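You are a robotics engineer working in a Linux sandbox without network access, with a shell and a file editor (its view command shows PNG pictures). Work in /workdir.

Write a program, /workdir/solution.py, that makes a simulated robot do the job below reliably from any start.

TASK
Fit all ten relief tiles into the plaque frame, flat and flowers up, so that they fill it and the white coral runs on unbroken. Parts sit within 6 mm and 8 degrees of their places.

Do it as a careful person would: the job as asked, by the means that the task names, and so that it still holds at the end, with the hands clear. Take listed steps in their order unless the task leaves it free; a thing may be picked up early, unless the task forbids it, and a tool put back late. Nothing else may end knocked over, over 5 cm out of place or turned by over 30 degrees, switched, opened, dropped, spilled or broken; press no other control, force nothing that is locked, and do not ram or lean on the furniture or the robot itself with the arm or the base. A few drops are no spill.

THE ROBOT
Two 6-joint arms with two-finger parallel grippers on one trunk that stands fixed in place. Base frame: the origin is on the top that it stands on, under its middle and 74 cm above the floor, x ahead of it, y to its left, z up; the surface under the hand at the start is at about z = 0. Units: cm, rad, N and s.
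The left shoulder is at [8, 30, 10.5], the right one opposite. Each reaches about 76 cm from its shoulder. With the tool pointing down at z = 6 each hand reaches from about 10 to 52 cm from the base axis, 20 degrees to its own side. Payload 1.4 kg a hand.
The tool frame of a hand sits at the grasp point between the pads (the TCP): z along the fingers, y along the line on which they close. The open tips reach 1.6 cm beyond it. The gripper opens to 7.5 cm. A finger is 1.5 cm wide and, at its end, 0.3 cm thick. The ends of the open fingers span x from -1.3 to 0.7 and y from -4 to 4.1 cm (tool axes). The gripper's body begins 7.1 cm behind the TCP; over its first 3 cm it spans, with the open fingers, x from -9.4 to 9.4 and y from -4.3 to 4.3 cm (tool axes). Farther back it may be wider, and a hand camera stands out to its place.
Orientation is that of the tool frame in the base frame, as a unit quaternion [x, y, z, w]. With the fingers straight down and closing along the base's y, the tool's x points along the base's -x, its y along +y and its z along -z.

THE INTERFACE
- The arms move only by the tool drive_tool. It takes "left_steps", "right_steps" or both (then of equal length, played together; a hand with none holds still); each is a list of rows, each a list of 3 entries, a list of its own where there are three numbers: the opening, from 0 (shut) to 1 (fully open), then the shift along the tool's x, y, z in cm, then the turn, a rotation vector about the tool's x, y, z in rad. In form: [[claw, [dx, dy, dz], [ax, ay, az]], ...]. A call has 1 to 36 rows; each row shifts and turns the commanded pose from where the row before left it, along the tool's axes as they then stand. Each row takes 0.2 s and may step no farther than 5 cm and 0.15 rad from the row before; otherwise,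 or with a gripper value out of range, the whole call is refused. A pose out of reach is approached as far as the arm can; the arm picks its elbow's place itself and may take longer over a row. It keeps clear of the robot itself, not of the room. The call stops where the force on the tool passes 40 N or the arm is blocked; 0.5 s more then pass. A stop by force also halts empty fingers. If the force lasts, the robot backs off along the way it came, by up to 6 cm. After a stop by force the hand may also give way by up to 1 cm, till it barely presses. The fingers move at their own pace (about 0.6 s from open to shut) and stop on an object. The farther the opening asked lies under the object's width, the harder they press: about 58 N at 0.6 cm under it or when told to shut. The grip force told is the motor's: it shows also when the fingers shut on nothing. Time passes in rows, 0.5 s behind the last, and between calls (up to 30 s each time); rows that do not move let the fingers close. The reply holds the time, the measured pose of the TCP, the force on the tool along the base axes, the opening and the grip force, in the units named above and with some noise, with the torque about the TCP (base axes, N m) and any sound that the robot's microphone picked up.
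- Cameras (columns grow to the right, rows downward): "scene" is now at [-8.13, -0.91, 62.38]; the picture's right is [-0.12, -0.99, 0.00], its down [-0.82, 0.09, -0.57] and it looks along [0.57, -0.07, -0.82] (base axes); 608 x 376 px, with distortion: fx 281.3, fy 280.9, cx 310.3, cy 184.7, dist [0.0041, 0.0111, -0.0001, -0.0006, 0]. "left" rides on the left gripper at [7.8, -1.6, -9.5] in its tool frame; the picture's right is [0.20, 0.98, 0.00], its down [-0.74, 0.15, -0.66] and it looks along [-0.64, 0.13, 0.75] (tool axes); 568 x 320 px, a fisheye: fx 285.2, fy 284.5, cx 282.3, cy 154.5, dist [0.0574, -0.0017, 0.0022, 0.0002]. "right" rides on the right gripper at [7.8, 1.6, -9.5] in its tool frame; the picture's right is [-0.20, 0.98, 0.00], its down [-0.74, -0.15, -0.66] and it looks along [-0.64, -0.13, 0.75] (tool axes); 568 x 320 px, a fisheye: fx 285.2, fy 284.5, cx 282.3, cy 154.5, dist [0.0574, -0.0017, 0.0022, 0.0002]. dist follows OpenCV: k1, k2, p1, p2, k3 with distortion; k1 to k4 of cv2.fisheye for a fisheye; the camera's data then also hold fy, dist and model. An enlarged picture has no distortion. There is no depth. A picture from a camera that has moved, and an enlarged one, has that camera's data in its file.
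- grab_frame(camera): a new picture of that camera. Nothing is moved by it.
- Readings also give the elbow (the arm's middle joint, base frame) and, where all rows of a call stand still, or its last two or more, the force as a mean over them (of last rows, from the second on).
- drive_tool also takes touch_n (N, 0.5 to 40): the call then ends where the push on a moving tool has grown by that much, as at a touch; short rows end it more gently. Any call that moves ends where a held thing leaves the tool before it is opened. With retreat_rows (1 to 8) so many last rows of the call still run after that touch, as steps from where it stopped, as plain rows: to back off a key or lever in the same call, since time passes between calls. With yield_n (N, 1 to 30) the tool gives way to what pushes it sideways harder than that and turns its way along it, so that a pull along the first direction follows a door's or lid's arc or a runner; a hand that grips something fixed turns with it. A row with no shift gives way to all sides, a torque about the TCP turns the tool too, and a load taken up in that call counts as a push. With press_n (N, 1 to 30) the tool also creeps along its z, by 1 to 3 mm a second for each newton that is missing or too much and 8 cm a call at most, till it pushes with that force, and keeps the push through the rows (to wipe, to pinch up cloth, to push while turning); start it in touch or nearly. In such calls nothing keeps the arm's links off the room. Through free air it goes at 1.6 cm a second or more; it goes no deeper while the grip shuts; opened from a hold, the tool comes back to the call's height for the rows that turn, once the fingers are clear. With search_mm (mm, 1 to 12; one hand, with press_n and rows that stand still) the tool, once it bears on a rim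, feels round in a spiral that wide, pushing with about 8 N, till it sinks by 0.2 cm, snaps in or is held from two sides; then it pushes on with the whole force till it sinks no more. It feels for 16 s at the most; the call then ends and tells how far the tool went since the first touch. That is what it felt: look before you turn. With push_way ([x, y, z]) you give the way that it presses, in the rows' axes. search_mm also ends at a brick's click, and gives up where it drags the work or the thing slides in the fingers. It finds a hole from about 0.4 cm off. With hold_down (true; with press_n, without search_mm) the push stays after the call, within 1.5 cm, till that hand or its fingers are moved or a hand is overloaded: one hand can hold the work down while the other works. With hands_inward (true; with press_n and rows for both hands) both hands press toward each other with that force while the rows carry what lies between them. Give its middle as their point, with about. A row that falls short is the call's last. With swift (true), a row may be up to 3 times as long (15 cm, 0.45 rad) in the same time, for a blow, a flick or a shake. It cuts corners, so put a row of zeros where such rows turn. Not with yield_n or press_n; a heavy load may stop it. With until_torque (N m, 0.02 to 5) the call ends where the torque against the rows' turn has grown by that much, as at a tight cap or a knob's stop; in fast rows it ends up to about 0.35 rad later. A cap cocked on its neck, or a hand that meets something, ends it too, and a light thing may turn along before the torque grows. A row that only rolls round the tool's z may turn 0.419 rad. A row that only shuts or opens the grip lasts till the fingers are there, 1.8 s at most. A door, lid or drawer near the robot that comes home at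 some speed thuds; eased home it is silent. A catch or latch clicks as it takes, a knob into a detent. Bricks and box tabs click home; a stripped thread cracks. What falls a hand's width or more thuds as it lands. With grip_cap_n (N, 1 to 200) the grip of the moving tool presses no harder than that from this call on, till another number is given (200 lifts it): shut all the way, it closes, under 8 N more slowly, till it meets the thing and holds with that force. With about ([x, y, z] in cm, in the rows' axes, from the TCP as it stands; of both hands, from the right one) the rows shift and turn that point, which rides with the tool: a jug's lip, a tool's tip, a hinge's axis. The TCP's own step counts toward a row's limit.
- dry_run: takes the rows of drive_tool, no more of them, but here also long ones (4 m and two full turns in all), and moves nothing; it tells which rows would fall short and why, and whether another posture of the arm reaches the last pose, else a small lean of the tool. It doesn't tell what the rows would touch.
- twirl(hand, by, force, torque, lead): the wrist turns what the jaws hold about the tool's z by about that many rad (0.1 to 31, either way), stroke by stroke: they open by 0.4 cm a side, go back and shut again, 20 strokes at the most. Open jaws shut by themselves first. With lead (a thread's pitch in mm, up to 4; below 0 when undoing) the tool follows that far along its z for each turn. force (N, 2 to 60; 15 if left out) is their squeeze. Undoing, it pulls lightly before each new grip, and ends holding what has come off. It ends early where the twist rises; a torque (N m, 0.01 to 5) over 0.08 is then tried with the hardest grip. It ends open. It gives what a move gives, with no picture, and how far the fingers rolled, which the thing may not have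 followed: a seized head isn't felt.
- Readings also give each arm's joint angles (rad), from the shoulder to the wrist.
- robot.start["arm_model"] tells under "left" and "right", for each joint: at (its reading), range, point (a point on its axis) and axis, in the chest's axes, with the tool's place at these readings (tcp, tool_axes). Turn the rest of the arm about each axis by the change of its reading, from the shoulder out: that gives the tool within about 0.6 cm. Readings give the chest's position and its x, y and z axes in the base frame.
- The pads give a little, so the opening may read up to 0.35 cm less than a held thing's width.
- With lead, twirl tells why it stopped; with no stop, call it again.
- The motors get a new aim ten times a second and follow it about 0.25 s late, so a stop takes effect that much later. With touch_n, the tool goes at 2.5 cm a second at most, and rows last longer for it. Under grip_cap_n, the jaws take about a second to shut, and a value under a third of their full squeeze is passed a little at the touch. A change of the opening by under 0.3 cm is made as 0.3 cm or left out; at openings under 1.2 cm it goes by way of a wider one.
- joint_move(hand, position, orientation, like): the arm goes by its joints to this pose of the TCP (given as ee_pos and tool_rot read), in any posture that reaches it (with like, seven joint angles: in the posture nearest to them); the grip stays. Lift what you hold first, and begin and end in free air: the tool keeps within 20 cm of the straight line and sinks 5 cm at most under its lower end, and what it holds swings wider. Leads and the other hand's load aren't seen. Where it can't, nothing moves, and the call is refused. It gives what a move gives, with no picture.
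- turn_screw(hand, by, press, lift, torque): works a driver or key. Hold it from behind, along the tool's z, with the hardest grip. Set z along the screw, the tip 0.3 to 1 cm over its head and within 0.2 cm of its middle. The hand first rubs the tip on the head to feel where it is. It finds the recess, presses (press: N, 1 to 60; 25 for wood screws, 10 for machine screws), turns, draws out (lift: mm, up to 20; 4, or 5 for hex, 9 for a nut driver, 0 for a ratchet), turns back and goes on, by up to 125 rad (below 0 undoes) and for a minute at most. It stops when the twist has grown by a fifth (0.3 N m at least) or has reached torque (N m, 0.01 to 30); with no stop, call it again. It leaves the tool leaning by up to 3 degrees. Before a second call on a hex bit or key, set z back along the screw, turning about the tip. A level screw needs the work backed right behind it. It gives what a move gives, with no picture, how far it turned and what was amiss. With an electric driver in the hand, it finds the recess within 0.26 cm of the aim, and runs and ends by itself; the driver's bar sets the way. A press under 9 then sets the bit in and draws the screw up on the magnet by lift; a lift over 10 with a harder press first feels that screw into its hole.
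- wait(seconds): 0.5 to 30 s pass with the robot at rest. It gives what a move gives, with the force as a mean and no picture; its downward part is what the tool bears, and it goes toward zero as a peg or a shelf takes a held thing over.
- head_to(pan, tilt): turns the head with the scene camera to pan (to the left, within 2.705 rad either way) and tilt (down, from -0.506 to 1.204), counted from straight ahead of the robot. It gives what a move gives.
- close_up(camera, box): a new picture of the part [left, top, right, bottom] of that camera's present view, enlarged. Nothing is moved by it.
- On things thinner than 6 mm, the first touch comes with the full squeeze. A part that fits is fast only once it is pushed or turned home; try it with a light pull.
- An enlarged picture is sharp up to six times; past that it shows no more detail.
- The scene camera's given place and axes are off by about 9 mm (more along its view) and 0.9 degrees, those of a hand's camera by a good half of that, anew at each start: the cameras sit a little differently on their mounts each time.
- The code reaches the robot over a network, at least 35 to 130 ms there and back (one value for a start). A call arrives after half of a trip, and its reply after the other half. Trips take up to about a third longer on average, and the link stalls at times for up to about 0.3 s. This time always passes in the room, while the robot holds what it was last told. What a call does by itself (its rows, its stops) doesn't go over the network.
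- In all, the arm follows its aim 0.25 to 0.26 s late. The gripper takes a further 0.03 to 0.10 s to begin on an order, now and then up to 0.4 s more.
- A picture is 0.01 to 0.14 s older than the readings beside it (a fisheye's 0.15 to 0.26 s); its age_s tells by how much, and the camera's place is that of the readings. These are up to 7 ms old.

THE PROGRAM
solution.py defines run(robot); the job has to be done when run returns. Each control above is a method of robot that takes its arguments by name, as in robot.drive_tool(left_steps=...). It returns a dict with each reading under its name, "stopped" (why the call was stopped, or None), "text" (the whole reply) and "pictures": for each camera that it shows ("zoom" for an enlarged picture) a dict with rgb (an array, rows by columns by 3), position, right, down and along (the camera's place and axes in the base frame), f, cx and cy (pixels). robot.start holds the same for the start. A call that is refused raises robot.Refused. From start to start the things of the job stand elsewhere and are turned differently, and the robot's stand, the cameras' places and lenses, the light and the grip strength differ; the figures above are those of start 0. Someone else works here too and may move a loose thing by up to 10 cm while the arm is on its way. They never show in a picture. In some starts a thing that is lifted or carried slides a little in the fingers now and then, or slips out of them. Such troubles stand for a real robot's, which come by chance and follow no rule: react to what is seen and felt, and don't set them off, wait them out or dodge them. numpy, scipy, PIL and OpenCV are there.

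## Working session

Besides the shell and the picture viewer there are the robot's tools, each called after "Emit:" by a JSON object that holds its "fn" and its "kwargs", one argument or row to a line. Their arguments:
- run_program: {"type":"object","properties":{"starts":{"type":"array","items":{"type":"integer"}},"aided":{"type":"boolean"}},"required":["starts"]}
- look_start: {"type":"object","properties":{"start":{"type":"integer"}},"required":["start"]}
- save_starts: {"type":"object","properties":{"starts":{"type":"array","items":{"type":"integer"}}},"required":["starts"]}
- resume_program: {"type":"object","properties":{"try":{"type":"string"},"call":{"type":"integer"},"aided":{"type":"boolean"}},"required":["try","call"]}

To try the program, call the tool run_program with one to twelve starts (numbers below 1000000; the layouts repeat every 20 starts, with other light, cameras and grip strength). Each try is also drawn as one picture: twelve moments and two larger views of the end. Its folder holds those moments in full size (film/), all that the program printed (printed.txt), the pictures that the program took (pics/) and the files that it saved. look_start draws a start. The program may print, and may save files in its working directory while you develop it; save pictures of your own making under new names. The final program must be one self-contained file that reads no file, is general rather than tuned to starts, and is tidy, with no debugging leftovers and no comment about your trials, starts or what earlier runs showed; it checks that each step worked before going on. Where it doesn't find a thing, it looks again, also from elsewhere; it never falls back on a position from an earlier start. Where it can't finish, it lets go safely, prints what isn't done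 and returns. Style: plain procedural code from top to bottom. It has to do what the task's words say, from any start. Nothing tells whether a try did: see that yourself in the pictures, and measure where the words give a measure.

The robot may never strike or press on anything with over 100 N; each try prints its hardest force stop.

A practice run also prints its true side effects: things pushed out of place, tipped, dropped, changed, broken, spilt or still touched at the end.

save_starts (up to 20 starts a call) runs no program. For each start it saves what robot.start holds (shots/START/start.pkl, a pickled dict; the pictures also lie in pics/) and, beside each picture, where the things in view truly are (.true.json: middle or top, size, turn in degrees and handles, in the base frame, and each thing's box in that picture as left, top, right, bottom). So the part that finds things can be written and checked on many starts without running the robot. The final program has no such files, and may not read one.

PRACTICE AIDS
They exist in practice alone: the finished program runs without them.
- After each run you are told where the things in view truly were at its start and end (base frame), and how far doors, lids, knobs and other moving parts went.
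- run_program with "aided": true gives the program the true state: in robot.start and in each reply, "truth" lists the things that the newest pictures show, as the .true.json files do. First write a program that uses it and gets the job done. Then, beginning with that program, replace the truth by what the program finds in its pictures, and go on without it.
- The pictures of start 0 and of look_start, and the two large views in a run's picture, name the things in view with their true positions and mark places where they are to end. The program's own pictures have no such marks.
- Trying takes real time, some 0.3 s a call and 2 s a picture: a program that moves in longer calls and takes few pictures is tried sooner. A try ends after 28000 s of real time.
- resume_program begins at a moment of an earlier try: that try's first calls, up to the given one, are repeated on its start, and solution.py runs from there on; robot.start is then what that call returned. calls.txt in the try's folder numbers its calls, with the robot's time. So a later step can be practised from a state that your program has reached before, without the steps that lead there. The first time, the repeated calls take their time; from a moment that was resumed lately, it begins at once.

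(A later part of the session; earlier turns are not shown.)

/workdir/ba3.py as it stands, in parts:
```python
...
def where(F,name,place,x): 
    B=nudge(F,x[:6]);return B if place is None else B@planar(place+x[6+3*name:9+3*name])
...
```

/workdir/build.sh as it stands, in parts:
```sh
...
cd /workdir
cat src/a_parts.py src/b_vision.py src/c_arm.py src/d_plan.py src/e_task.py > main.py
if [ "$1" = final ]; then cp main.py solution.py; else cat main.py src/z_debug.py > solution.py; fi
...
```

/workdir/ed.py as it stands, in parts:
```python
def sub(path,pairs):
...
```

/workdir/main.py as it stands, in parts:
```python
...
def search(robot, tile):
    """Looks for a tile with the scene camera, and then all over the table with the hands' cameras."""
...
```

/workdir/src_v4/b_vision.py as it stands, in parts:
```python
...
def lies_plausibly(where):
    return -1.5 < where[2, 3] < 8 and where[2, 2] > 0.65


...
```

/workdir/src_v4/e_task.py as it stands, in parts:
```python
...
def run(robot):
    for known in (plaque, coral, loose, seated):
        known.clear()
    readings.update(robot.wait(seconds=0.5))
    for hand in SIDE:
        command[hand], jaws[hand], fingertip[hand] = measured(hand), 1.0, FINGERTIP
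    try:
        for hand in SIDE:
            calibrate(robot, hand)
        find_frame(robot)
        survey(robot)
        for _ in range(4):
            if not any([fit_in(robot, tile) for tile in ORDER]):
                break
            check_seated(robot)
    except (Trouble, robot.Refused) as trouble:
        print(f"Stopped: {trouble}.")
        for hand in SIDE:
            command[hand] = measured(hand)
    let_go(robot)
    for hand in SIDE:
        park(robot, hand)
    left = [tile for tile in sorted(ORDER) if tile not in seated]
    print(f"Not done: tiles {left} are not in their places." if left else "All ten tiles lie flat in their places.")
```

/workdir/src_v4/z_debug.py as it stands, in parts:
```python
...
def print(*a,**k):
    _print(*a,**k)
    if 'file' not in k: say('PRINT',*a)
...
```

```bash
cd /workdir && sed -n 226,250p runs/017_start17/log.txt | cut -c1-200; echo; sed -n 288,310p runs/017_start17/log.txt | cut -c1-200; echo; sed -n 240,264p runs/017_start15/log.txt | cut -c1-200
```

```text
 336.4 c241 SETDOWN
 336.4 c243     refit 8 p75 0.98 [-0.03 -0.16 -0.03 -1.15 -0.6  -0.7 ]
 336.4 c243   sight 8 p75 share 0.98/6 [ 37.85 -33.75   1.3    0.98  29.47] in tips [ 1.67 -0.03  2.7 ] F [0.1, 0.8, -1.8] 0
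 338.2 c244 choose 8 ['left', 'right'] 0 cost 0.12 right lean 0 q [ 0.01  0.32  1.82  1.   -0.02  1.03] None tile [ 37.85 -33.75   1.3    0.98  29.47]
 341.4 c247     refit 8 p76 0.96 [-0.53 -0.29  0.07 -1.26 -2.19 -0.14]
 341.4 c247   sight 8 p76 share 0.96/6 [ 37.32 -34.04   1.37   3.33  29.35] in tips [-0.48  0.42  7.89] F [-3.6, -0.4, -1.3] 3
 341.4 c247 choose 8 ['right'] 0 cost 0.17 right lean 0 q [ 0.01  0.26  1.89  0.95 -0.04  1.02] None tile [ 37.32 -34.04   1.37   3.33  29.35]
 343.4 c248     steer 1 err [-0.02 -0.12 -0.01 -0.23 -0.61 -0.42] trail [ 0.06  0.03 -0.07 -0.52 -0.42 -0.3 ]
 343.4 c250     refit 8 p77 0.97 [ 0.12  0.12 -0.03  0.4   0.59  0.09]
 343.4 c250   sight 8 p77 share 0.97/6 [ 37.43 -33.92   1.34   2.62  29.43] in tips [-0.89 -0.14  3.45] F [1.8, -0.4, 1.0] 3
 345.2 c251     steer 1 err [-0.04 -0.04 -0.12  0.36  0.1  -0.08] trail [ 0.03 -0.01 -0.19 -0.16 -0.32 -0.37]
 345.2 c253     refit 8 p78 0.97 [-0.04  0.02  0.04 -0.17  0.58 -0.03]
 349.7 c255   STOP right stopped in row 5 (right hand): the held thing left the tool; the commanded pose is now the [-0.03 -0.13 -4.43  0.    0.01 -0.  ] [ 0.02  0.22  1.69  1.19 -0.04  1.02]
 349.7 c255 PRINT Tile 8: stopped in row 5 (right hand): the held thing left the tool; the commanded pose is now the measured one.
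 352.9 c257 choose 8 ['left', 'right'] 0 cost 0.14 right lean -5 q [-0.32  0.22  1.89  1.05  0.09 -1.44] None tile [ 37.48 -34.03   3.     0.    29.1 ]
 360.3 c260     refit 8 p79 0.98 [ 0.34  0.23 -1.73 -0.2   2.85  0.48]
 360.3 c260   sight 8 p79 share 0.98/6 [ 37.81 -33.8    1.27   2.87  29.61] in tips [-1.26  0.26  9.6 ] F [-1.4, 0.6, -1.1] 22
 360.3 c260 choose 8 ['right'] 0 cost 0.18 right lean -5 q [-0.3   0.29  1.87  1.04  0.07 -1.46] None tile [ 37.81 -33.8    1.27   2.87  29.61]
 362.7 c261     steer 1 err [ 0.1  -0.21 -0.21 -0.53 -0.04  0.35] trail [ 0.14 -0.1  -0.17 -0.18  0.19 -0.24]
 362.7 c263     refit 8 p80 0.95 [-0.02  0.1  -0.01 -0.42 -0.7   0.37]
 362.7 c263   sight 8 p80 share 0.95/6 [ 37.8  -33.7    1.26   2.25  29.95] in tips [-1.28  0.12  3.61] F [0.2, -0.8, 0.8] 25
 364.5 c264     steer 1 err [-0.08 -0.    0.07 -0.09 -0.16  0.32] trail [ 0.06 -0.1  -0.1  -0.27  0.03  0.07]
 364.5 c266     refit 8 p81 0.93 [ 0.01 -0.03  0.01  0.1  -0.21  0.02]
 370.2 c270   held 8 p82 share 0.90/1 moved [-0.09  0.03 -0.12 -0.55  0.38 -1.78] gap 2.69 24.8 F [0.2, 0.6, -0.8]
 370.2 c270 seat 8 right [ 0.76  0.62  1.35  1.13 -0.09  1.67]

 420.7 c306   sight 2 p91 share 0.90/22 [ 37.55  26.67   2.09   0.4  -66.92] in tips [1.04 1.74 6.03] F [0.8, 1.5, -0.1] 48
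 420.7 c306 choose 2 ['left'] 0 cost 0.10 left lean 0 q [0.01 0.3  1.84 0.99 0.   1.09] None tile [ 37.55  26.67   2.09   0.4  -66.92]
 422.8 c307     steer 1 err [-0.03  0.14  0.05  0.13 -0.11 -0.01] trail [-0.   -0.01 -0.1   0.34  0.15  0.16]
 422.8 c309     refit 2 p92 0.90 [-0.04 -0.08  0.17 -0.01 -0.55 -0.14]
 422.8 c309   sight 2 p92 share 0.90/6 [ 37.51  26.59   2.26   0.93 -67.06] in tips [-0.82  0.08  3.17] F [3.3, 1.2, 0.3] 48
 424.4 c310     steer 1 err [-0.1  -0.06 -0.17  0.08 -0.15 -0.24] trail [-0.1  -0.06 -0.27  0.41 -0.01 -0.08]
 424.4 c312     refit 2 p93 0.88 [-0.08  0.05 -0.03  0.45  0.25  0.3 ]
 425.6 c313     steer 1 err [0.05 0.02 0.13 0.18 0.02 0.31] trail [-0.05 -0.04 -0.14  0.59  0.01  0.23]
 425.6 c315     refit 2 p94 0.89 [ 0.01 -0.15  0.03 -0.12 -0.3  -0.35]
 431.5 c317   STOP left stopped in row 11 (left hand): the held thing left the tool; the commanded pose is now the [-0.01  0.12  0.15 -0.01 -0.   -0.  ] [0.   0.24 1.67 1.22 0.02 1.1 ]
 431.5 c317 PRINT Tile 2: stopped in row 11 (left hand): the held thing left the tool; the commanded pose is now the measured one.
 432.9 c318 choose 2 ['left', 'right'] 0 cost 0.15 left lean 5 q [-0.09  0.29  1.81  0.96  0.03  0.31] None tile [ 37.33  26.7    3.     0.   -67.07]
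 435.7 c321     refit 2 p95 0.92 [ 0.38  0.19 -0.88 -0.09 -2.05 -6.93]
 435.7 c321   sight 2 p95 share 0.92/6 [ 37.71  26.89   2.12   2.06 -74.05] in tips [-0.35  0.19  8.82] F [-2.9, 0.7, -1.3] 55
 435.7 c321 choose 2 ['left'] 0 cost 0.19 left lean 5 q [-0.07  0.27  1.86  0.89  0.03  0.35] None tile [ 37.71  26.89   2.12   2.06 -74.05]
 437.9 c322     steer 1 err [ 0.08  0.04 -0.03 -0.27 -0.15  0.66] trail [ 0.04  0.07 -0.01  0.02 -0.18  0.16]
 437.9 c324     refit 2 p96 0.93 [-0.23  0.01  0.03  0.55 -0.04  0.49]
 437.9 c324   sight 2 p96 share 0.93/6 [ 37.48  26.9    2.15   2.12 -73.56] in tips [-0.21  0.06  3.43] F [1.8, -0.3, 0.3] 55
 439.8 c325     steer 1 err [-0.01 -0.08 -0.11 -0.04  0.11  0.1 ] trail [ 0.03 -0.01 -0.12 -0.01 -0.08  0.26]
 439.8 c327     refit 2 p97 0.90 [-0.07 -0.2   0.09  0.24 -0.02 -0.23]
 440.9 c328     steer 1 err [-0.05  0.05 -0.01  0.32  0.1  -0.24] trail [-0.02  0.05 -0.13  0.31  0.03  0.02]
 440.9 c330     refit 2 p98 0.90 [-0.03 -0.07  0.01  0.01  0.01 -0.02]
 446.7 c334   held 2 p99 share 0.91/1 moved [ 0.01  0.05 -0.04 -0.16  0.1   0.27] gap 2.73 24.5 F [-0.9, -0.6, -1.6]

 368.9 c257 choose 8 ['left', 'right'] 0 cost 7.51 left lean -21 q [-0.71  1.05  0.74  1.15  0.31 -2.16] None tile [55.09 -0.26  1.77  0.46 47.49]
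 378.0 c262 choose 8 ['left', 'right'] 146 cost 1.90 right lean 31 q [ 0.54  0.93  0.88  0.78 -0.04 -0.05] [ 13.   10.    1.3   0.  150. ] tile [55.09 -0.26  1.77  0.46 47.49]
 392.4 c266     refit 8 p84 0.55 [-2.64 -0.88  1.19 -0.54  5.97 -3.26]
 392.4 c266   identify p84 [55.09 -0.26] 0.97 8 [53.87 -0.33 -0.58  5.84 44.3 ]
 392.4 c266   sight 8 p84 share 0.97/22 [53.87 -0.33 -0.58  5.84 44.3 ] in tips [6.87 0.59 7.08] F [-0.4, -0.4, -0.6] 0
 392.4 c266 choose 8 ['right'] 146 cost 2.50 right lean 31 q [ 0.54  1.03  0.75  0.92 -0.03 -0.12] [ 13.   10.    1.3   0.  150. ] tile [53.87 -0.33 -0.58  5.84 44.3 ]
 395.6 c267     steer 1 err [ 0.03  0.07 -0.01  0.15  0.11 -0.12] trail [ 0.15  0.31  0.41  0.15  0.23 -0.08]
 395.6 c269     refit 8 p85 0.78 [-0.21 -0.52 -0.72 -1.87  2.27 -0.15]
 395.6 c269   sight 8 p85 share 0.90/6 [53.67 -0.85 -1.31  8.52 44.18] in tips [ 1.79 -0.34  3.75] F [2.9, 1.9, 1.3] 0
 395.6 c269 PRINT Tile 8: the arm does not reach that far.
 398.0 c270 choose 8 ['left', 'right'] 0 cost 9.55 left lean -21 q [-0.69  1.09  0.73  1.18  0.16 -2.22] None tile [53.67 -0.85 -1.31  8.52 44.18]
 409.4 c275 choose 8 ['left', 'right'] 146 cost 3.09 right lean 36 q [0.5  0.97 0.91 0.79 0.18 0.2 ] [ 13.   10.    1.3   0.  150. ] tile [53.67 -0.85 -1.31  8.52 44.18]
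 423.8 c279     refit 8 p87 0.98 [ 0.28  0.37  0.99  1.4  -1.58  0.11]
 423.8 c279   sight 8 p87 share 0.98/6 [53.94 -0.48 -0.31  6.61 44.27] in tips [2.99 0.07 5.82] F [-3.4, -3.2, -0.7] 0
 423.8 c279 choose 8 ['right'] 146 cost 3.06 right lean 36 q [0.5  0.94 0.94 0.76 0.18 0.2 ] [ 13.   10.    1.3   0.  150. ] tile [53.94 -0.48 -0.31  6.61 44.27]
 426.1 c280     steer 1 err [ 0.14  0.06 -0.12  0.01  0.41  0.1 ] trail [ 0.16  0.33  0.3  -0.01  0.38  0.37]
 426.1 c282     refit 8 p88 0.99 [ 0.36  0.12  0.23 -0.21  0.01 -0.21]
 426.1 c282   sight 8 p88 share 0.99/6 [54.3  -0.36 -0.09  6.66 44.05] in tips [ 1.06 -0.18  3.21] F [-1.3, -1.0, 0.5] 0
 427.5 c283     steer 1 err [-0.06 -0.01  0.06  0.08  0.02 -0.09] trail [0.09 0.32 0.36 0.08 0.41 0.28]
 427.5 c285     refit 8 p89 0.99 [ 0.18 -0.    0.15 -0.14 -0.06 -0.04]
 427.5 c285   sight 8 p89 share 0.99/6 [54.48 -0.36  0.06  6.64 43.99] in tips [ 1.33 -0.07  2.94] F [0.7, 1.7, 1.3] 0
 429.2 c286     steer 1 err [-0.05 -0.05 -0.14 -0.19  0.06 -0.29] trail [ 0.04  0.27  0.22 -0.11  0.46 -0.01]
 429.2 c288     refit 8 p90 0.98 [ 0.15  0.14 -0.04  0.12  0.18  0.15]
 435.4 c292   held 8 p91 share 0.95/1 moved [-0.25  0.02 -0.06  0.26  0.32  0.03] gap 2.74 23.2 F [2.4, 1.0, -0.9]
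 440.7 c295   held 8 p92 share 0.88/2 moved [-0.71 -0.45  1.17  2.07 -1.35  1.16] gap 2.74 24.7 F [2.0, 3.7, -0.6]
```

```bash
cd /workdir && grep -n "PRINT" runs/016_start6/log.txt runs/016_start13/log.txt | cut -c1-170; grep -n -B4 "held thing left the tool; the commanded pose is now the \[" runs/016_start6/log.txt | cut -c1-210; grep -n -B3 "held thing left the tool; the commanded pose is now the \[" runs/016_start13/log.txt | cut -c1-210
```

```text
runs/016_start6/log.txt:187: 240.8 c200 PRINT Tile 4: stopped in row 11 (left hand): the held thing left the tool; the commanded pose is now the measured one.
runs/016_start6/log.txt:201: 255.5 c216 PRINT Tile 4: stopped in row 6 (left hand): the held thing left the tool; the commanded pose is now the measured one.
runs/016_start6/log.txt:213: 270.3 c229 PRINT Tile 4: stopped in row 10 (left hand): the held thing left the tool; the commanded pose is now the measured one.
runs/016_start6/log.txt:620: 761.2 c635 PRINT All ten tiles lie flat in their places.
runs/016_start13/log.txt:545: 715.5 c609 PRINT Tile 3: stopped in row 10 (left hand): the held thing left the tool; the commanded pose is now the measured one.
runs/016_start13/log.txt:564: 743.6 c636 PRINT Tile 3: stopped in row 11 (left hand): the held thing left the tool; the commanded pose is now the measured one.
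runs/016_start13/log.txt:582: 768.1 c658 PRINT Tile 3: stopped in row 26 (left hand): the held thing left the tool; the commanded pose is now the measured one.
runs/016_start13/log.txt:690: 870.2 c740 PRINT All ten tiles lie flat in their places.
182- 233.0 c195     refit 4 p66 0.92 [ 0.07  0.01  0.04  0.17  0.16 -0.03]
183- 233.0 c195   sight 4 p66 share 0.92/2 [ 57.5   24.95   1.17   4.09 -88.43] in tips [-1.91  0.04  3.3 ] F [-4.1, 1.6, -0.8] 165
184- 234.7 c196     steer 1 err [ 0.04 -0.03 -0.01  0.15  0.17 -0.1 ] trail [ 0.12  0.73 -0.39  0.64  0.28  0.49]
185- 234.7 c198     refit 4 p67 0.88 [ 0.    0.13 -0.1  -0.28 -0.34  0.14]
186: 240.8 c200   STOP left stopped in row 11 (left hand): the held thing left the tool; the commanded pose is now the [-0.17 -0.66 -0.01 -0.    0.   -0.01] [-0.25  0.81  0.92  1.27  0.27 -1.81]
--
208- 262.4 c224     refit 4 p73 0.90 [0.42 0.12 0.08 0.21 0.02 0.28]
209- 262.4 c224   sight 4 p73 share 0.90/2 [ 57.46  25.1    1.06   3.62 -89.67] in tips [-1.85  0.27  3.54] F [-4.3, 1.4, -0.8] 181
210- 264.2 c225     steer 1 err [ 0.11  0.06 -0.07 -0.22  0.   -0.12] trail [ 0.12 -0.02 -0.09 -0.31  0.04 -0.11]
211- 264.2 c227     refit 4 p74 0.86 [ 0.09  0.09 -0.02 -0.1  -0.17  0.14]
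212: 270.3 c229   STOP left stopped in row 10 (left hand): the held thing left the tool; the commanded pose is now the [-0.04  0.03 -0.41  0.    0.02  0.  ] [-0.26  0.78  0.96  1.24  0.25 -1.84]
541- 706.0 c603     refit 3 p170 0.93 [ 0.01 -0.02 -0.    0.31 -0.47 -0.09]
542- 708.5 c605     steer 2 err [-0.07 -0.09 -0.04 -0.2   0.3  -0.07] trail [ 0.2   0.53  0.12  0.71 -0.26  0.23]
543- 708.5 c607     refit 3 p171 0.91 [ 0.    0.02  0.04 -0.25  0.43  0.04]
544: 715.5 c609   STOP left stopped in row 10 (left hand): the held thing left the tool; the commanded pose is now the [-0.01 -0.45 -0.06 -0.02  0.   -0.  ] [ 0.67  0.75  0.93  1.35 -0.12  1.8 ]
--
560- 731.0 c626     refit 3 p176 0.94 [ 0.05 -0.35 -0.15  0.02 -0.18 -0.35]
561- 737.5 c632     steer 6 err [-0.02 -0.04 -0.05 -0.29 -0.15  0.1 ] trail [-0.01  0.04  0.24  0.14 -0.24  0.24]
562- 737.5 c634     refit 3 p177 0.94 [-0.03  0.05  0.07  0.04  0.06  0.2 ]
563: 743.6 c636   STOP left stopped in row 11 (left hand): the held thing left the tool; the commanded pose is now the [ 0.05  0.04 -0.49 -0.    0.   -0.  ] [ 0.56  0.73  0.9   1.27 -0.13 -0.25]
--
578- 754.5 c653     refit 3 p182 0.95 [-0.04 -0.02  0.01 -0.05 -0.05 -0.02]
579- 760.9 c657   held 3 p183 share 0.96/1 moved [ 0.06 -0.    0.11  0.38  0.85 -0.08] gap 2.67 29.2 F [1.3, 0.3, -1.4]
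580- 760.9 c657 seat 3 left [-0.93  0.48  1.55  0.8  -0.07 -0.38]
581: 768.1 c658   STOP left stopped in row 26 (left hand): the held thing left the tool; the commanded pose is now the [ 0.03 -0.04  0.05  0.    0.    0.  ] [-0.93  0.45  1.37  1.   -0.07 -0.38]
```

```bash
cd /workdir && cat > /tmp/mv.py <<'E'
import re,glob,numpy as np
for f in sorted(glob.glob('runs/01[067]_*/log.txt')):
    last={}
    for l in open(f):
        m=re.search(r'choose (\d) .*tile \[([^\]]*)\]',l)
        if m:
            t=int(m[1]);p=np.array(m[2].split(),float)
            if t in last and np.linalg.norm(p[:2]-last[t][:2])>3.2: print(f[5:-8],t,last[t],p)
            last[t]=p
        if 'SETDOWN' in l or 'PRINT' in l: last={}
E
python3 /tmp/mv.py
```

```text
010_start1 0 [ 20.47  48.69   2.25   0.71 108.53] [ 20.98  45.41   2.24   5.17 109.57]
010_start2 1 [  17.59   41.48    3.99    0.4  -113.6 ] [  20.6    37.43    1.15    3.52 -112.09]
010_start2 4 [ 47.97  32.75   2.55   0.81 -96.82] [ 49.8   29.03   0.22   3.33 -95.26]
010_start2 8 [ 50.89   1.29   1.98   0.17 -37.74] [ 52.5   -1.96   0.4    5.01 -38.  ]
010_start2 2 [ 30.61  47.7    3.25   0.32 -64.7 ] [ 33.57  43.95   1.06   3.92 -62.87]
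010_start2 0 [  14.6    59.64    3.78    0.3  -103.16] [  18.46   56.05    1.31    2.65 -101.46]
010_start2 3 [  46.     60.48    1.86   21.95 -142.56] [  49.1    57.93    1.49   23.64 -144.53]
010_start2 3 [  46.4    61.64    3.03   20.1  -140.3 ] [  49.23   58.13    1.59   22.18 -142.1 ]
010_start2 2 [ 27.8   18.97   2.6    1.01 -89.11] [ 28.98  15.44   1.13   4.37 -87.62]
010_start2 0 [ 25.05  14.73   3.13   0.89 -89.63] [ 25.02  11.08   1.52   4.65 -87.79]
010_start3 7 [ 33.34  16.98   2.98   1.05 -90.1 ] [ 31.74  13.95   1.55   1.31 -88.61]
010_start3 0 [ 30.35   3.49   1.82   1.94 -90.02] [ 29.79   0.19   1.81   2.49 -88.6 ]
010_start3 7 [ 33.29  16.97   3.04   0.94 -90.08] [ 31.8   14.01   1.56   1.45 -88.54]
010_start3 2 [30.88  1.3   3.62 56.77 45.71] [ 34.11   4.95   2.2    8.45 -87.7 ]
010_start3 0 [ 31.72   2.97   2.36   2.5  -90.37] [ 2.993e+01 -2.000e-02  1.700e+00  3.760e+00 -8.876e+01]
010_start3 9 [ 40.05   2.34   2.67   1.02 -90.26] [ 38.82  -0.85   1.69   0.7  -87.88]
010_start3 7 [ 33.32  16.98   3.     1.02 -90.05] [ 31.65  14.04   1.54   1.32 -89.28]
010_start3 8 [ 42.98   6.37   3.55   2.41 -88.93] [ 41.55   3.42   2.2    4.4  -89.01]
010_start3 2 [ 38.66   8.9    5.21  16.13 108.49] [  31.72   14.8     3.81   21.7  -144.43]
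010_start4 5 [ 18.28 -12.6    0.38  11.63  38.64] [ 13.4  -23.81   0.11   8.17  25.12]
010_start4 5 [ 13.4  -23.81   0.11   8.17  25.12] [ 11.8  -20.25  -0.12  15.35  21.87]
010_start4 5 [ 11.8  -20.25  -0.12  15.35  21.87] [ 18.43 -15.02   1.74   4.4   42.48]
010_start4 6 [ 16.32 -23.75   1.79   4.02  83.26] [ 14.86 -19.9    1.69   5.22  86.69]
016_start13 7 [  13.58   10.1     1.11    3.48 -149.84] [  15.1     6.47    0.74    3.26 -145.41]
016_start13 3 [ 32.25  -5.08   3.     0.   -85.38] [ 32.3   -1.56   2.93   3.33 -94.4 ]
016_start6 2 [ 39.58  50.57   0.9    0.18 -62.14] [ 38.53  47.23   2.18   3.92 -59.46]
016_start6 0 [27.19 56.74  1.51  0.34 81.6 ] [28.07 52.22  2.42  4.33 84.36]
016_start6 9 [ 33.35 -29.78  -0.47   7.75  -7.34] [ 24.14 -34.71   1.41   2.55 -10.27]
016_start6 3 [55.97 54.11  0.99  9.77 36.96] [55.07 50.86  1.   12.62 37.77]
017_start15 7 [ 12.93   9.47   1.65   5.48 -89.68] [ 11.71  13.39   1.3    3.31 -92.77]
017_start15 8 [ 13.6    8.51   0.98   7.11 151.89] [ 13.16  12.37   1.64   1.4  148.15]
017_start15 9 [  54.04  -39.99    2.21   11.14 -165.34] [  52.54  -36.95    0.91   17.92 -168.1 ]
017_start15 6 [ 17.12 -36.64   2.48   7.41  52.4 ] [ 18.53 -32.29   3.04   5.78  48.36]
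017_start16 4 [ 14.18 -10.19   0.97   2.29  89.38] [ 11.56 -15.28   1.5    5.21  84.81]
017_start16 3 [ 13.6  -10.34   1.17   5.69 -59.75] [ 15.89  -5.64   0.66   0.81 -54.74]
```

```bash
cd /workdir && python3 - <<'E'
from ed import sub
sub('src/b_vision.py',[("return -1.5 < where[2, 3] < 8","return -3 < where[2, 3] < 8")])
sub('src/e_task.py',[("for known in (plaque, coral, loose, seated):","for known in (plaque, coral, loose, seated, failed):")])
E
./build.sh
```

```text
(no output)
```

Emit:
{"fn": "run_program", "kwargs": {
  "starts": [20,21,22,23,24,25,27,28,29,30,34,38]
}}

```text
start 20: the program ran to its end; ended at 778 s after 614 calls; force stops 0; side effects: none; picture: runs/018_start20/film.png
truly, at the start (base frame, cm): plaque frame middle [35.0, -4.0, 1.2], turned -90.0 degrees; relief tile middle [20.4, 34.6, 2.4], turned -155.0 degrees; relief tile middle [23.8, 19.1, 2.2], turned -114.0 degrees; relief tile middle [37.0, 25.0, 2.4], turned -65.0 degrees; relief tile middle [39.1, 40.7, 1.8], turned 157.0 degrees; relief tile middle [57.0, -2.4, 1.4], turned 126.0 degrees; relief tile middle [17.3, -42.7, 1.2], turned -74.0 degrees; relief tile middle [31.6, -50.5, 1.4], turned 102.0 degrees; relief tile middle [34.4, -36.0, 2.4], turned -133.0 degrees; relief tile middle [55.3, -27.4, 1.8], turned 117.0 degrees; relief tile middle [57.1, -43.5, 1.2], turned -119.0 degrees; tile board middle [36.0, 26.0, 0.5], turned -90.0 degrees; second tile board middle [36.0, -34.0, 0.5], turned -90.0 degrees
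truly, at the end (base frame, cm): plaque frame middle [35.0, -4.0, 1.2], turned -90.0 degrees; relief tile middle [30.2, -8.0, 2.6], turned -90.0 degrees; relief tile middle [39.6, 5.1, 2.4], turned -90.0 degrees; relief tile middle [33.6, -3.4, 2.6], turned -90.0 degrees; relief tile middle [31.0, -13.6, 2.4], turned -90.0 degrees; relief tile middle [38.6, 0.7, 2.6], turned -90.0 degrees; relief tile middle [29.6, -0.2, 2.4], turned -90.0 degrees; relief tile middle [39.2, -13.7, 2.6], turned -90.0 degrees; relief tile middle [31.5, 4.6, 2.6], turned -90.0 degrees; relief tile middle [40.6, -4.7, 2.6], turned -90.0 degrees; relief tile middle [38.6, -8.8, 2.4], turned -90.0 degrees
Tile 5: stopped in row 8 (right hand): the held thing left the tool; the commanded pose is now the measured one.
Tile 9: stopped in row 9 (right hand): the held thing left the tool; the commanded pose is now the measured one.
Tile 3: stopped in row 9 (left hand): the held thing left the tool; the commanded pose is now the measured one.
All ten tiles lie flat in their places.

start 21: the program ran to its end; ended at 795 s after 586 calls; force stops 0; side effects: none; picture: runs/018_start21/film.png
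truly, at the start (base frame, cm): plaque frame middle [35.0, 6.0, 1.2], turned -90.0 degrees; relief tile middle [19.8, 46.9, 2.4], turned 109.0 degrees; relief tile middle [23.8, 29.1, 2.2], turned -114.0 degrees; relief tile middle [37.0, 35.0, 2.4], turned -65.0 degrees; relief tile middle [39.7, 48.7, 2.1], turned -144.0 degrees; relief tile middle [55.1, 25.7, 2.0], turned 102.0 degrees; relief tile middle [22.2, -17.5, 2.2], turned 43.0 degrees; relief tile middle [24.4, -40.0, 2.1], turned 3.0 degrees; relief tile middle [34.2, -27.2, 2.4], turned -130.0 degrees; relief tile middle [56.1, -16.6, 1.7], turned 41.0 degrees; relief tile middle [49.2, -40.5, 1.7], turned 54.0 degrees; second tile board middle [35.7, -25.1, 0.5], turned -87.0 degrees; tile board middle [36.0, 36.0, 0.5], turned -90.0 degrees
truly, at the end (base frame, cm): plaque frame middle [35.0, 6.0, 1.2], turned -90.0 degrees; relief tile middle [30.2, 2.0, 2.6], turned -90.0 degrees; relief tile middle [39.5, 15.2, 2.4], turned -90.0 degrees; relief tile middle [33.7, 6.6, 2.6], turned -90.0 degrees; relief tile middle [30.9, -3.5, 2.4], turned -90.0 degrees; relief tile middle [38.6, 10.6, 2.6], turned -90.0 degrees; relief tile middle [29.6, 9.9, 2.4], turned -90.0 degrees; relief tile middle [39.1, -3.7, 2.6], turned -90.0 degrees; relief tile middle [31.3, 14.5, 2.6], turned -90.0 degrees; relief tile middle [40.6, 5.4, 2.6], turned -90.0 degrees; relief tile middle [38.7, 1.2, 2.4], turned -90.0 degrees
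All ten tiles lie flat in their places.

start 22: the program ran to its end; ended at 834 s after 617 calls; force stops 0; side effects: none; picture: runs/018_start22/film.png
truly, at the start (base frame, cm): plaque frame middle [30.0, 16.0, 1.2], turned -90.0 degrees; relief tile middle [17.1, 57.2, 2.4], turned -104.0 degrees; relief tile middle [18.8, 39.1, 2.2], turned -114.0 degrees; relief tile middle [32.0, 45.0, 2.4], turned -65.0 degrees; relief tile middle [48.0, 58.4, 1.9], turned -144.0 degrees; relief tile middle [49.8, 30.0, 1.4], turned -98.0 degrees; relief tile middle [18.0, -5.7, 2.2], turned 40.0 degrees; relief tile middle [24.0, -30.8, 1.4], turned 97.0 degrees; relief tile middle [29.4, -16.0, 2.4], turned -133.0 degrees; relief tile middle [51.7, -1.9, 1.4], turned -38.0 degrees; relief tile middle [47.1, -23.6, 2.2], turned -86.0 degrees; tile board middle [31.0, 46.0, 0.5], turned -90.0 degrees; second tile board middle [31.0, -14.0, 0.5], turned -90.0 degrees
truly, at the end (base frame, cm): plaque frame middle [30.0, 16.0, 1.2], turned -90.0 degrees; relief tile middle [25.2, 11.9, 2.6], turned -90.0 degrees; relief tile middle [34.5, 25.1, 2.4], turned -90.0 degrees; relief tile middle [28.6, 16.7, 2.6], turned -90.0 degrees; relief tile middle [48.0, 58.4, 1.9], turned -144.0 degrees; relief tile middle [33.6, 20.6, 2.6], turned -90.0 degrees; relief tile middle [24.5, 19.8, 2.4], turned -90.0 degrees; relief tile middle [34.2, 6.2, 2.6], turned -90.0 degrees; relief tile middle [26.3, 24.5, 2.6], turned -89.0 degrees; relief tile middle [35.6, 15.4, 2.6], turned -90.0 degrees; relief tile middle [33.6, 11.3, 2.4], turned -90.0 degrees
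Not done: tiles [3] are not in their places.

start 23: the program ran to its end; ended at 758 s after 591 calls; force stops 0; side effects: none; picture: runs/018_start23/film.png
truly, at the start (base frame, cm): plaque frame middle [35.0, 6.0, 1.2], turned -90.0 degrees; relief tile middle [23.3, 43.9, 2.4], turned -6.0 degrees; relief tile middle [23.8, 29.1, 2.2], turned -114.0 degrees; relief tile middle [37.0, 35.0, 2.4], turned -65.0 degrees; relief tile middle [36.1, 53.2, 1.2], turned 101.0 degrees; relief tile middle [54.0, 28.6, 2.1], turned -178.0 degrees; relief tile middle [20.6, -17.9, 2.2], turned 44.0 degrees; relief tile middle [18.8, -36.0, 2.4], turned -96.0 degrees; relief tile middle [32.8, -27.3, 2.4], turned -128.0 degrees; relief tile middle [51.4, -20.5, 2.0], turned 112.0 degrees; relief tile middle [49.2, -39.3, 1.8], turned -15.0 degrees; tile board middle [36.0, 36.0, 0.5], turned -90.0 degrees; second tile board middle [34.3, -25.2, 0.5], turned -86.0 degrees
truly, at the end (base frame, cm): plaque frame middle [35.0, 6.0, 1.2], turned -90.0 degrees; relief tile middle [30.2, 1.9, 2.6], turned -90.0 degrees; relief tile middle [39.5, 15.2, 2.4], turned -90.0 degrees; relief tile middle [33.5, 6.5, 2.6], turned -90.0 degrees; relief tile middle [30.9, -3.5, 2.4], turned -90.0 degrees; relief tile middle [38.6, 10.6, 2.6], turned -90.0 degrees; relief tile middle [29.5, 9.8, 2.4], turned -90.0 degrees; relief tile middle [39.1, -3.7, 2.6], turned -89.0 degrees; relief tile middle [31.3, 14.4, 2.6], turned -90.0 degrees; relief tile middle [40.6, 5.3, 2.6], turned -90.0 degrees; relief tile middle [38.6, 1.2, 2.4], turned -89.0 degrees
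Tile 8: the tile has been moved.
All ten tiles lie flat in their places.

start 24: the program ran to its end; ended at 672 s after 493 calls; force stops 0; side effects: none; picture: runs/018_start24/film.png
truly, at the start (base frame, cm): plaque frame middle [30.0, 11.0, 1.2], turned -90.0 degrees; relief tile middle [15.8, 52.4, 2.4], turned -111.0 degrees; relief tile middle [18.8, 34.1, 2.2], turned -114.0 degrees; relief tile middle [32.0, 40.0, 2.4], turned -65.0 degrees; relief tile middle [41.9, 55.1, 1.9], turned 170.0 degrees; relief tile middle [51.9, 26.1, 1.4], turned 10.0 degrees; relief tile middle [16.7, -12.1, 2.2], turned 39.0 degrees; relief tile middle [15.5, -22.3, 2.4], turned 80.0 degrees; relief tile middle [28.1, -22.4, 2.4], turned -133.0 degrees; relief tile middle [52.6, -21.9, 1.4], turned 89.0 degrees; relief tile middle [48.7, -6.2, 1.7], turned -52.0 degrees; second tile board middle [29.7, -20.4, 0.5], turned -90.0 degrees; tile board middle [31.0, 41.0, 0.5], turned -90.0 degrees
truly, at the end (base frame, cm): plaque frame middle [30.0, 11.0, 1.2], turned -90.0 degrees; relief tile middle [25.2, 6.9, 2.6], turned -90.0 degrees; relief tile middle [34.5, 20.1, 2.4], turned -90.0 degrees; relief tile middle [28.6, 11.6, 2.6], turned -90.0 degrees; relief tile middle [26.0, 1.5, 2.4], turned -89.0 degrees; relief tile middle [33.6, 15.6, 2.6], turned -90.0 degrees; relief tile middle [24.5, 14.7, 2.4], turned -90.0 degrees; relief tile middle [34.0, 1.2, 2.6], turned -90.0 degrees; relief tile middle [26.3, 19.5, 2.6], turned -90.0 degrees; relief tile middle [35.6, 10.2, 2.6], turned -90.0 degrees; relief tile middle [33.5, 6.2, 2.4], turned -90.0 degrees
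All ten tiles lie flat in their places.

start 25: the program ran to its end; ended at 713 s after 564 calls; force stops 0; side effects: none; picture: runs/018_start25/film.png
truly, at the start (base frame, cm): plaque frame middle [35.0, 16.0, 1.2], turned -90.0 degrees; relief tile middle [23.7, 56.4, 2.4], turned -66.0 degrees; relief tile middle [25.2, 40.6, 2.2], turned -117.0 degrees; relief tile middle [38.7, 45.8, 2.4], turned -68.0 degrees; relief tile middle [57.5, 53.1, 1.7], turned 150.0 degrees; relief tile middle [54.7, 29.8, 1.4], turned 163.0 degrees; relief tile middle [23.0, -6.3, 2.2], turned 40.0 degrees; relief tile middle [21.5, -24.3, 2.4], turned -109.0 degrees; relief tile middle [34.6, -16.4, 2.4], turned -132.0 degrees; relief tile middle [56.2, -7.8, 1.4], turned -57.0 degrees; relief tile middle [49.6, -30.8, 1.2], turned -133.0 degrees; second tile board middle [36.1, -14.4, 0.5], turned -89.0 degrees; tile board middle [37.8, 46.9, 0.5], turned -93.0 degrees
truly, at the end (base frame, cm): plaque frame middle [35.0, 16.0, 1.2], turned -90.0 degrees; relief tile middle [30.2, 12.0, 2.6], turned -90.0 degrees; relief tile middle [39.6, 25.1, 2.4], turned -90.0 degrees; relief tile middle [33.7, 16.6, 2.6], turned -90.0 degrees; relief tile middle [31.1, 6.6, 2.4], turned -90.0 degrees; relief tile middle [38.6, 20.6, 2.6], turned -90.0 degrees; relief tile middle [29.5, 19.8, 2.4], turned -90.0 degrees; relief tile middle [39.2, 6.3, 2.6], turned -90.0 degrees; relief tile middle [31.3, 24.5, 2.6], turned -90.0 degrees; relief tile middle [40.6, 15.2, 2.6], turned -90.0 degrees; relief tile middle [38.6, 11.2, 2.4], turned -90.0 degrees
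All ten tiles lie flat in their places.

start 27: the program ran to its end; ended at 722 s after 543 calls; force stops 0; side effects: none; picture: runs/018_start27/film.png
truly, at the start (base frame, cm): plaque frame middle [35.0, -4.0, 1.2], turned -90.0 degrees; relief tile middle [23.1, 35.9, 2.4], turned 122.0 degrees; relief tile middle [23.8, 19.1, 2.2], turned -114.0 degrees; relief tile middle [37.0, 25.0, 2.4], turned -65.0 degrees; relief tile middle [35.9, 41.2, 1.6], turned -97.0 degrees; relief tile middle [54.6, 15.1, 2.1], turned 113.0 degrees; relief tile middle [23.5, -27.0, 2.2], turned 41.0 degrees; relief tile middle [16.1, -45.5, 1.4], turned -103.0 degrees; relief tile middle [35.1, -37.0, 2.4], turned -131.0 degrees; relief tile middle [52.9, -13.7, 1.4], turned -103.0 degrees; relief tile middle [57.2, -41.6, 1.6], turned -109.0 degrees; tile board middle [36.0, 26.0, 0.5], turned -90.0 degrees; second tile board middle [36.7, -35.0, 0.5], turned -89.0 degrees
truly, at the end (base frame, cm): plaque frame middle [35.0, -4.0, 1.2], turned -90.0 degrees; relief tile middle [30.2, -8.0, 2.6], turned -90.0 degrees; relief tile middle [39.4, 5.2, 2.4], turned -90.0 degrees; relief tile middle [33.7, -3.4, 2.6], turned -90.0 degrees; relief tile middle [31.0, -13.6, 2.4], turned -90.0 degrees; relief tile middle [38.6, 0.6, 2.6], turned -90.0 degrees; relief tile middle [29.5, -0.1, 2.4], turned -90.0 degrees; relief tile middle [39.2, -13.8, 2.6], turned -90.0 degrees; relief tile middle [31.3, 4.6, 2.6], turned -90.0 degrees; relief tile middle [40.6, -4.7, 2.6], turned -90.0 degrees; relief tile middle [38.6, -8.8, 2.4], turned -90.0 degrees
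All ten tiles lie flat in their places.

start 28: the program ran to its end; ended at 789 s after 632 calls; force stops 0; side effects: none; picture: runs/018_start28/film.png
truly, at the start (base frame, cm): plaque frame middle [35.0, 6.0, 1.2], turned -90.0 degrees; relief tile middle [26.2, 47.0, 2.4], turned -123.0 degrees; relief tile middle [23.8, 29.1, 2.2], turned -114.0 degrees; relief tile middle [37.0, 35.0, 2.4], turned -65.0 degrees; relief tile middle [48.0, 48.5, 2.1], turned -38.0 degrees; relief tile middle [57.4, 29.7, 1.4], turned 75.0 degrees; relief tile middle [18.1, -23.2, 2.0], turned 1.0 degrees; relief tile middle [19.6, -38.6, 2.1], turned -177.0 degrees; relief tile middle [33.9, -26.9, 2.4], turned -134.0 degrees; relief tile middle [54.6, -2.9, 1.4], turned 153.0 degrees; relief tile middle [54.8, -29.4, 1.8], turned -42.0 degrees; second tile board middle [35.5, -24.9, 0.5], turned -91.0 degrees; tile board middle [36.0, 36.0, 0.5], turned -90.0 degrees
truly, at the end (base frame, cm): plaque frame middle [35.0, 6.0, 1.2], turned -90.0 degrees; relief tile middle [30.2, 2.0, 2.6], turned -90.0 degrees; relief tile middle [39.5, 15.2, 2.4], turned -90.0 degrees; relief tile middle [33.8, 6.7, 2.6], turned -90.0 degrees; relief tile middle [30.9, -3.4, 2.4], turned -90.0 degrees; relief tile middle [38.6, 10.7, 2.6], turned -90.0 degrees; relief tile middle [29.5, 9.8, 2.4], turned -90.0 degrees; relief tile middle [39.0, -3.7, 2.6], turned -89.0 degrees; relief tile middle [31.3, 14.5, 2.6], turned -89.0 degrees; relief tile middle [40.5, 5.2, 2.6], turned -90.0 degrees; relief tile middle [38.5, 1.1, 2.4], turned -90.0 degrees
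Tile 8: stopped in row 11 (left hand): the held thing left the tool; the commanded pose is now the measured one.
All ten tiles lie flat in their places.

start 29: the program ran to its end; ended at 676 s after 536 calls; force stops 0; side effects: none; picture: runs/018_start29/film.png
truly, at the start (base frame, cm): plaque frame middle [30.0, 11.0, 1.2], turned -90.0 degrees; relief tile middle [19.3, 51.1, 2.4], turned -107.0 degrees; relief tile middle [19.5, 36.8, 2.2], turned -118.0 degrees; relief tile middle [33.0, 41.9, 2.4], turned -68.0 degrees; relief tile middle [45.1, 53.5, 2.2], turned 152.0 degrees; relief tile middle [51.9, 24.0, 1.4], turned 177.0 degrees; relief tile middle [16.5, -11.7, 2.2], turned 38.0 degrees; relief tile middle [39.4, -26.1, 2.4], turned 6.0 degrees; relief tile middle [27.6, -22.2, 2.4], turned -134.0 degrees; relief tile middle [49.3, -16.4, 1.4], turned -120.0 degrees; relief tile middle [31.6, -36.2, 1.2], turned -90.0 degrees; second tile board middle [29.3, -20.3, 0.5], turned -91.0 degrees; tile board middle [32.1, 43.0, 0.5], turned -93.0 degrees
truly, at the end (base frame, cm): plaque frame middle [30.0, 11.0, 1.2], turned -90.0 degrees; relief tile middle [25.2, 6.9, 2.6], turned -90.0 degrees; relief tile middle [34.5, 20.2, 2.4], turned -90.0 degrees; relief tile middle [28.6, 11.6, 2.6], turned -90.0 degrees; relief tile middle [26.0, 1.5, 2.4], turned -89.0 degrees; relief tile middle [33.4, 15.6, 2.6], turned -90.0 degrees; relief tile middle [24.5, 14.7, 2.4], turned -90.0 degrees; relief tile middle [34.1, 1.2, 2.6], turned -90.0 degrees; relief tile middle [26.3, 19.5, 2.6], turned -90.0 degrees; relief tile middle [35.5, 10.3, 2.6], turned -90.0 degrees; relief tile middle [33.5, 6.2, 2.4], turned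 -90.0 degrees
Tile 8: the tile does not lie flat in its place.
All ten tiles lie flat in their places.

start 30: the program ran to its end; ended at 790 s after 633 calls; force stops 0; side effects: none; picture: runs/018_start30/film.png
truly, at the start (base frame, cm): plaque frame middle [35.0, -4.0, 1.2], turned -90.0 degrees; relief tile middle [19.1, 35.9, 2.2], turned -61.0 degrees; relief tile middle [23.8, 19.1, 2.2], turned -114.0 degrees; relief tile middle [37.0, 25.0, 2.4], turned -65.0 degrees; relief tile middle [43.3, 43.8, 1.2], turned -102.0 degrees; relief tile middle [55.3, 31.3, 1.9], turned 45.0 degrees; relief tile middle [54.8, -9.7, 1.2], turned -110.0 degrees; relief tile middle [21.6, -43.0, 2.4], turned -161.0 degrees; relief tile middle [32.9, -37.0, 2.4], turned -131.0 degrees; relief tile middle [55.5, -29.8, 1.4], turned -18.0 degrees; relief tile middle [51.5, -48.9, 1.9], turned 31.0 degrees; tile board middle [36.0, 26.0, 0.5], turned -90.0 degrees; second tile board middle [34.4, -35.0, 0.5], turned -88.0 degrees
truly, at the end (base frame, cm): plaque frame middle [35.0, -4.0, 1.2], turned -90.0 degrees; relief tile middle [30.2, -8.1, 2.6], turned -90.0 degrees; relief tile middle [39.5, 5.2, 2.4], turned -90.0 degrees; relief tile middle [33.7, -3.4, 2.6], turned -90.0 degrees; relief tile middle [30.9, -13.5, 2.4], turned -90.0 degrees; relief tile middle [38.6, 0.8, 2.6], turned -90.0 degrees; relief tile middle [29.5, -0.2, 2.4], turned -90.0 degrees; relief tile middle [39.2, -13.8, 2.6], turned -90.0 degrees; relief tile middle [31.4, 4.5, 2.6], turned -90.0 degrees; relief tile middle [40.6, -4.7, 2.6], turned -90.0 degrees; relief tile middle [38.6, -8.8, 2.4], turned -90.0 degrees
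All ten tiles lie flat in their places.

start 34: the program ran to its end; ended at 935 s after 666 calls; force stops 0; side effects: none; picture: runs/018_start34/film.png
truly, at the start (base frame, cm): plaque frame middle [35.0, 6.0, 1.2], turned -90.0 degrees; relief tile middle [19.2, 45.8, 2.0], turned 59.0 degrees; relief tile middle [25.8, 29.8, 2.2], turned -111.0 degrees; relief tile middle [38.6, 36.5, 2.4], turned -62.0 degrees; relief tile middle [40.9, 50.6, 2.0], turned -132.0 degrees; relief tile middle [54.0, 12.5, 1.4], turned 54.0 degrees; relief tile middle [24.1, -27.7, 2.2], turned 77.0 degrees; relief tile middle [20.3, -39.1, 2.1], turned 103.0 degrees; relief tile middle [36.2, -26.6, 2.4], turned -131.0 degrees; relief tile middle [55.0, -25.8, 2.1], turned 160.0 degrees; relief tile middle [31.9, -40.8, 1.2], turned 92.0 degrees; second tile board middle [37.8, -24.6, 0.5], turned -88.0 degrees; tile board middle [37.6, 37.4, 0.5], turned -86.0 degrees
truly, at the end (base frame, cm): plaque frame middle [35.0, 6.0, 1.2], turned -90.0 degrees; relief tile middle [30.3, 1.9, 2.6], turned -90.0 degrees; relief tile middle [39.6, 15.2, 2.4], turned -90.0 degrees; relief tile middle [33.7, 6.6, 2.6], turned -90.0 degrees; relief tile middle [30.9, -3.4, 2.4], turned -90.0 degrees; relief tile middle [38.5, 10.6, 2.6], turned -90.0 degrees; relief tile middle [29.5, 9.8, 2.4], turned -90.0 degrees; relief tile middle [39.2, -3.6, 2.6], turned -90.0 degrees; relief tile middle [31.3, 14.5, 2.6], turned -90.0 degrees; relief tile middle [40.6, 5.3, 2.6], turned -89.0 degrees; relief tile middle [38.7, 1.1, 2.4], turned -90.0 degrees
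Tile 5: the fingers missed the flower.
Tile 5: the fingers missed the flower.
Tile 5: the fingers missed the flower.
Tile 5: stopped in row 1 (right hand): the held thing left the tool; the commanded pose is now the measured one.
Tile 9: stopped in row 3 (right hand): the held thing left the tool; the commanded pose is now the measured one.
Tile 9: stopped in row 6 (right hand): the held thing left the tool; the commanded pose is now the measured one.
All ten tiles lie flat in their places.

start 38: the program ran to its end; ended at 904 s after 674 calls; force stops 0; side effects: none; picture: runs/018_start38/film.png
truly, at the start (base frame, cm): plaque frame middle [35.0, 6.0, 1.2], turned -90.0 degrees; relief tile middle [25.1, 42.0, 2.4], turned 79.0 degrees; relief tile middle [23.8, 29.1, 2.2], turned -114.0 degrees; relief tile middle [37.0, 35.0, 2.4], turned -65.0 degrees; relief tile middle [57.3, 29.9, 1.2], turned 151.0 degrees; relief tile middle [54.4, 0.2, 1.4], turned 112.0 degrees; relief tile middle [23.0, -15.7, 2.2], turned 40.0 degrees; relief tile middle [24.2, -41.2, 1.4], turned 73.0 degrees; relief tile middle [34.4, -26.0, 2.4], turned -133.0 degrees; relief tile middle [53.4, -12.1, 2.1], turned -74.0 degrees; relief tile middle [55.9, -25.7, 1.7], turned 135.0 degrees; second tile board middle [36.0, -24.0, 0.5], turned -90.0 degrees; tile board middle [36.0, 36.0, 0.5], turned -90.0 degrees
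truly, at the end (base frame, cm): plaque frame middle [35.0, 6.0, 1.2], turned -90.0 degrees; relief tile middle [30.2, 1.9, 2.6], turned -90.0 degrees; relief tile middle [39.5, 15.2, 2.4], turned -90.0 degrees; relief tile middle [33.5, 6.6, 2.6], turned -90.0 degrees; relief tile middle [31.0, -3.5, 2.4], turned -90.0 degrees; relief tile middle [38.6, 10.6, 2.6], turned -90.0 degrees; relief tile middle [29.5, 9.8, 2.4], turned -90.0 degrees; relief tile middle [39.2, -3.8, 2.6], turned -90.0 degrees; relief tile middle [31.3, 14.6, 2.6], turned -90.0 degrees; relief tile middle [40.6, 5.4, 2.6], turned -90.0 degrees; relief tile middle [38.7, 1.2, 2.4], turned -90.0 degrees
Tile 7: the tile is not where it was seen.
All ten tiles lie flat in their places.
```

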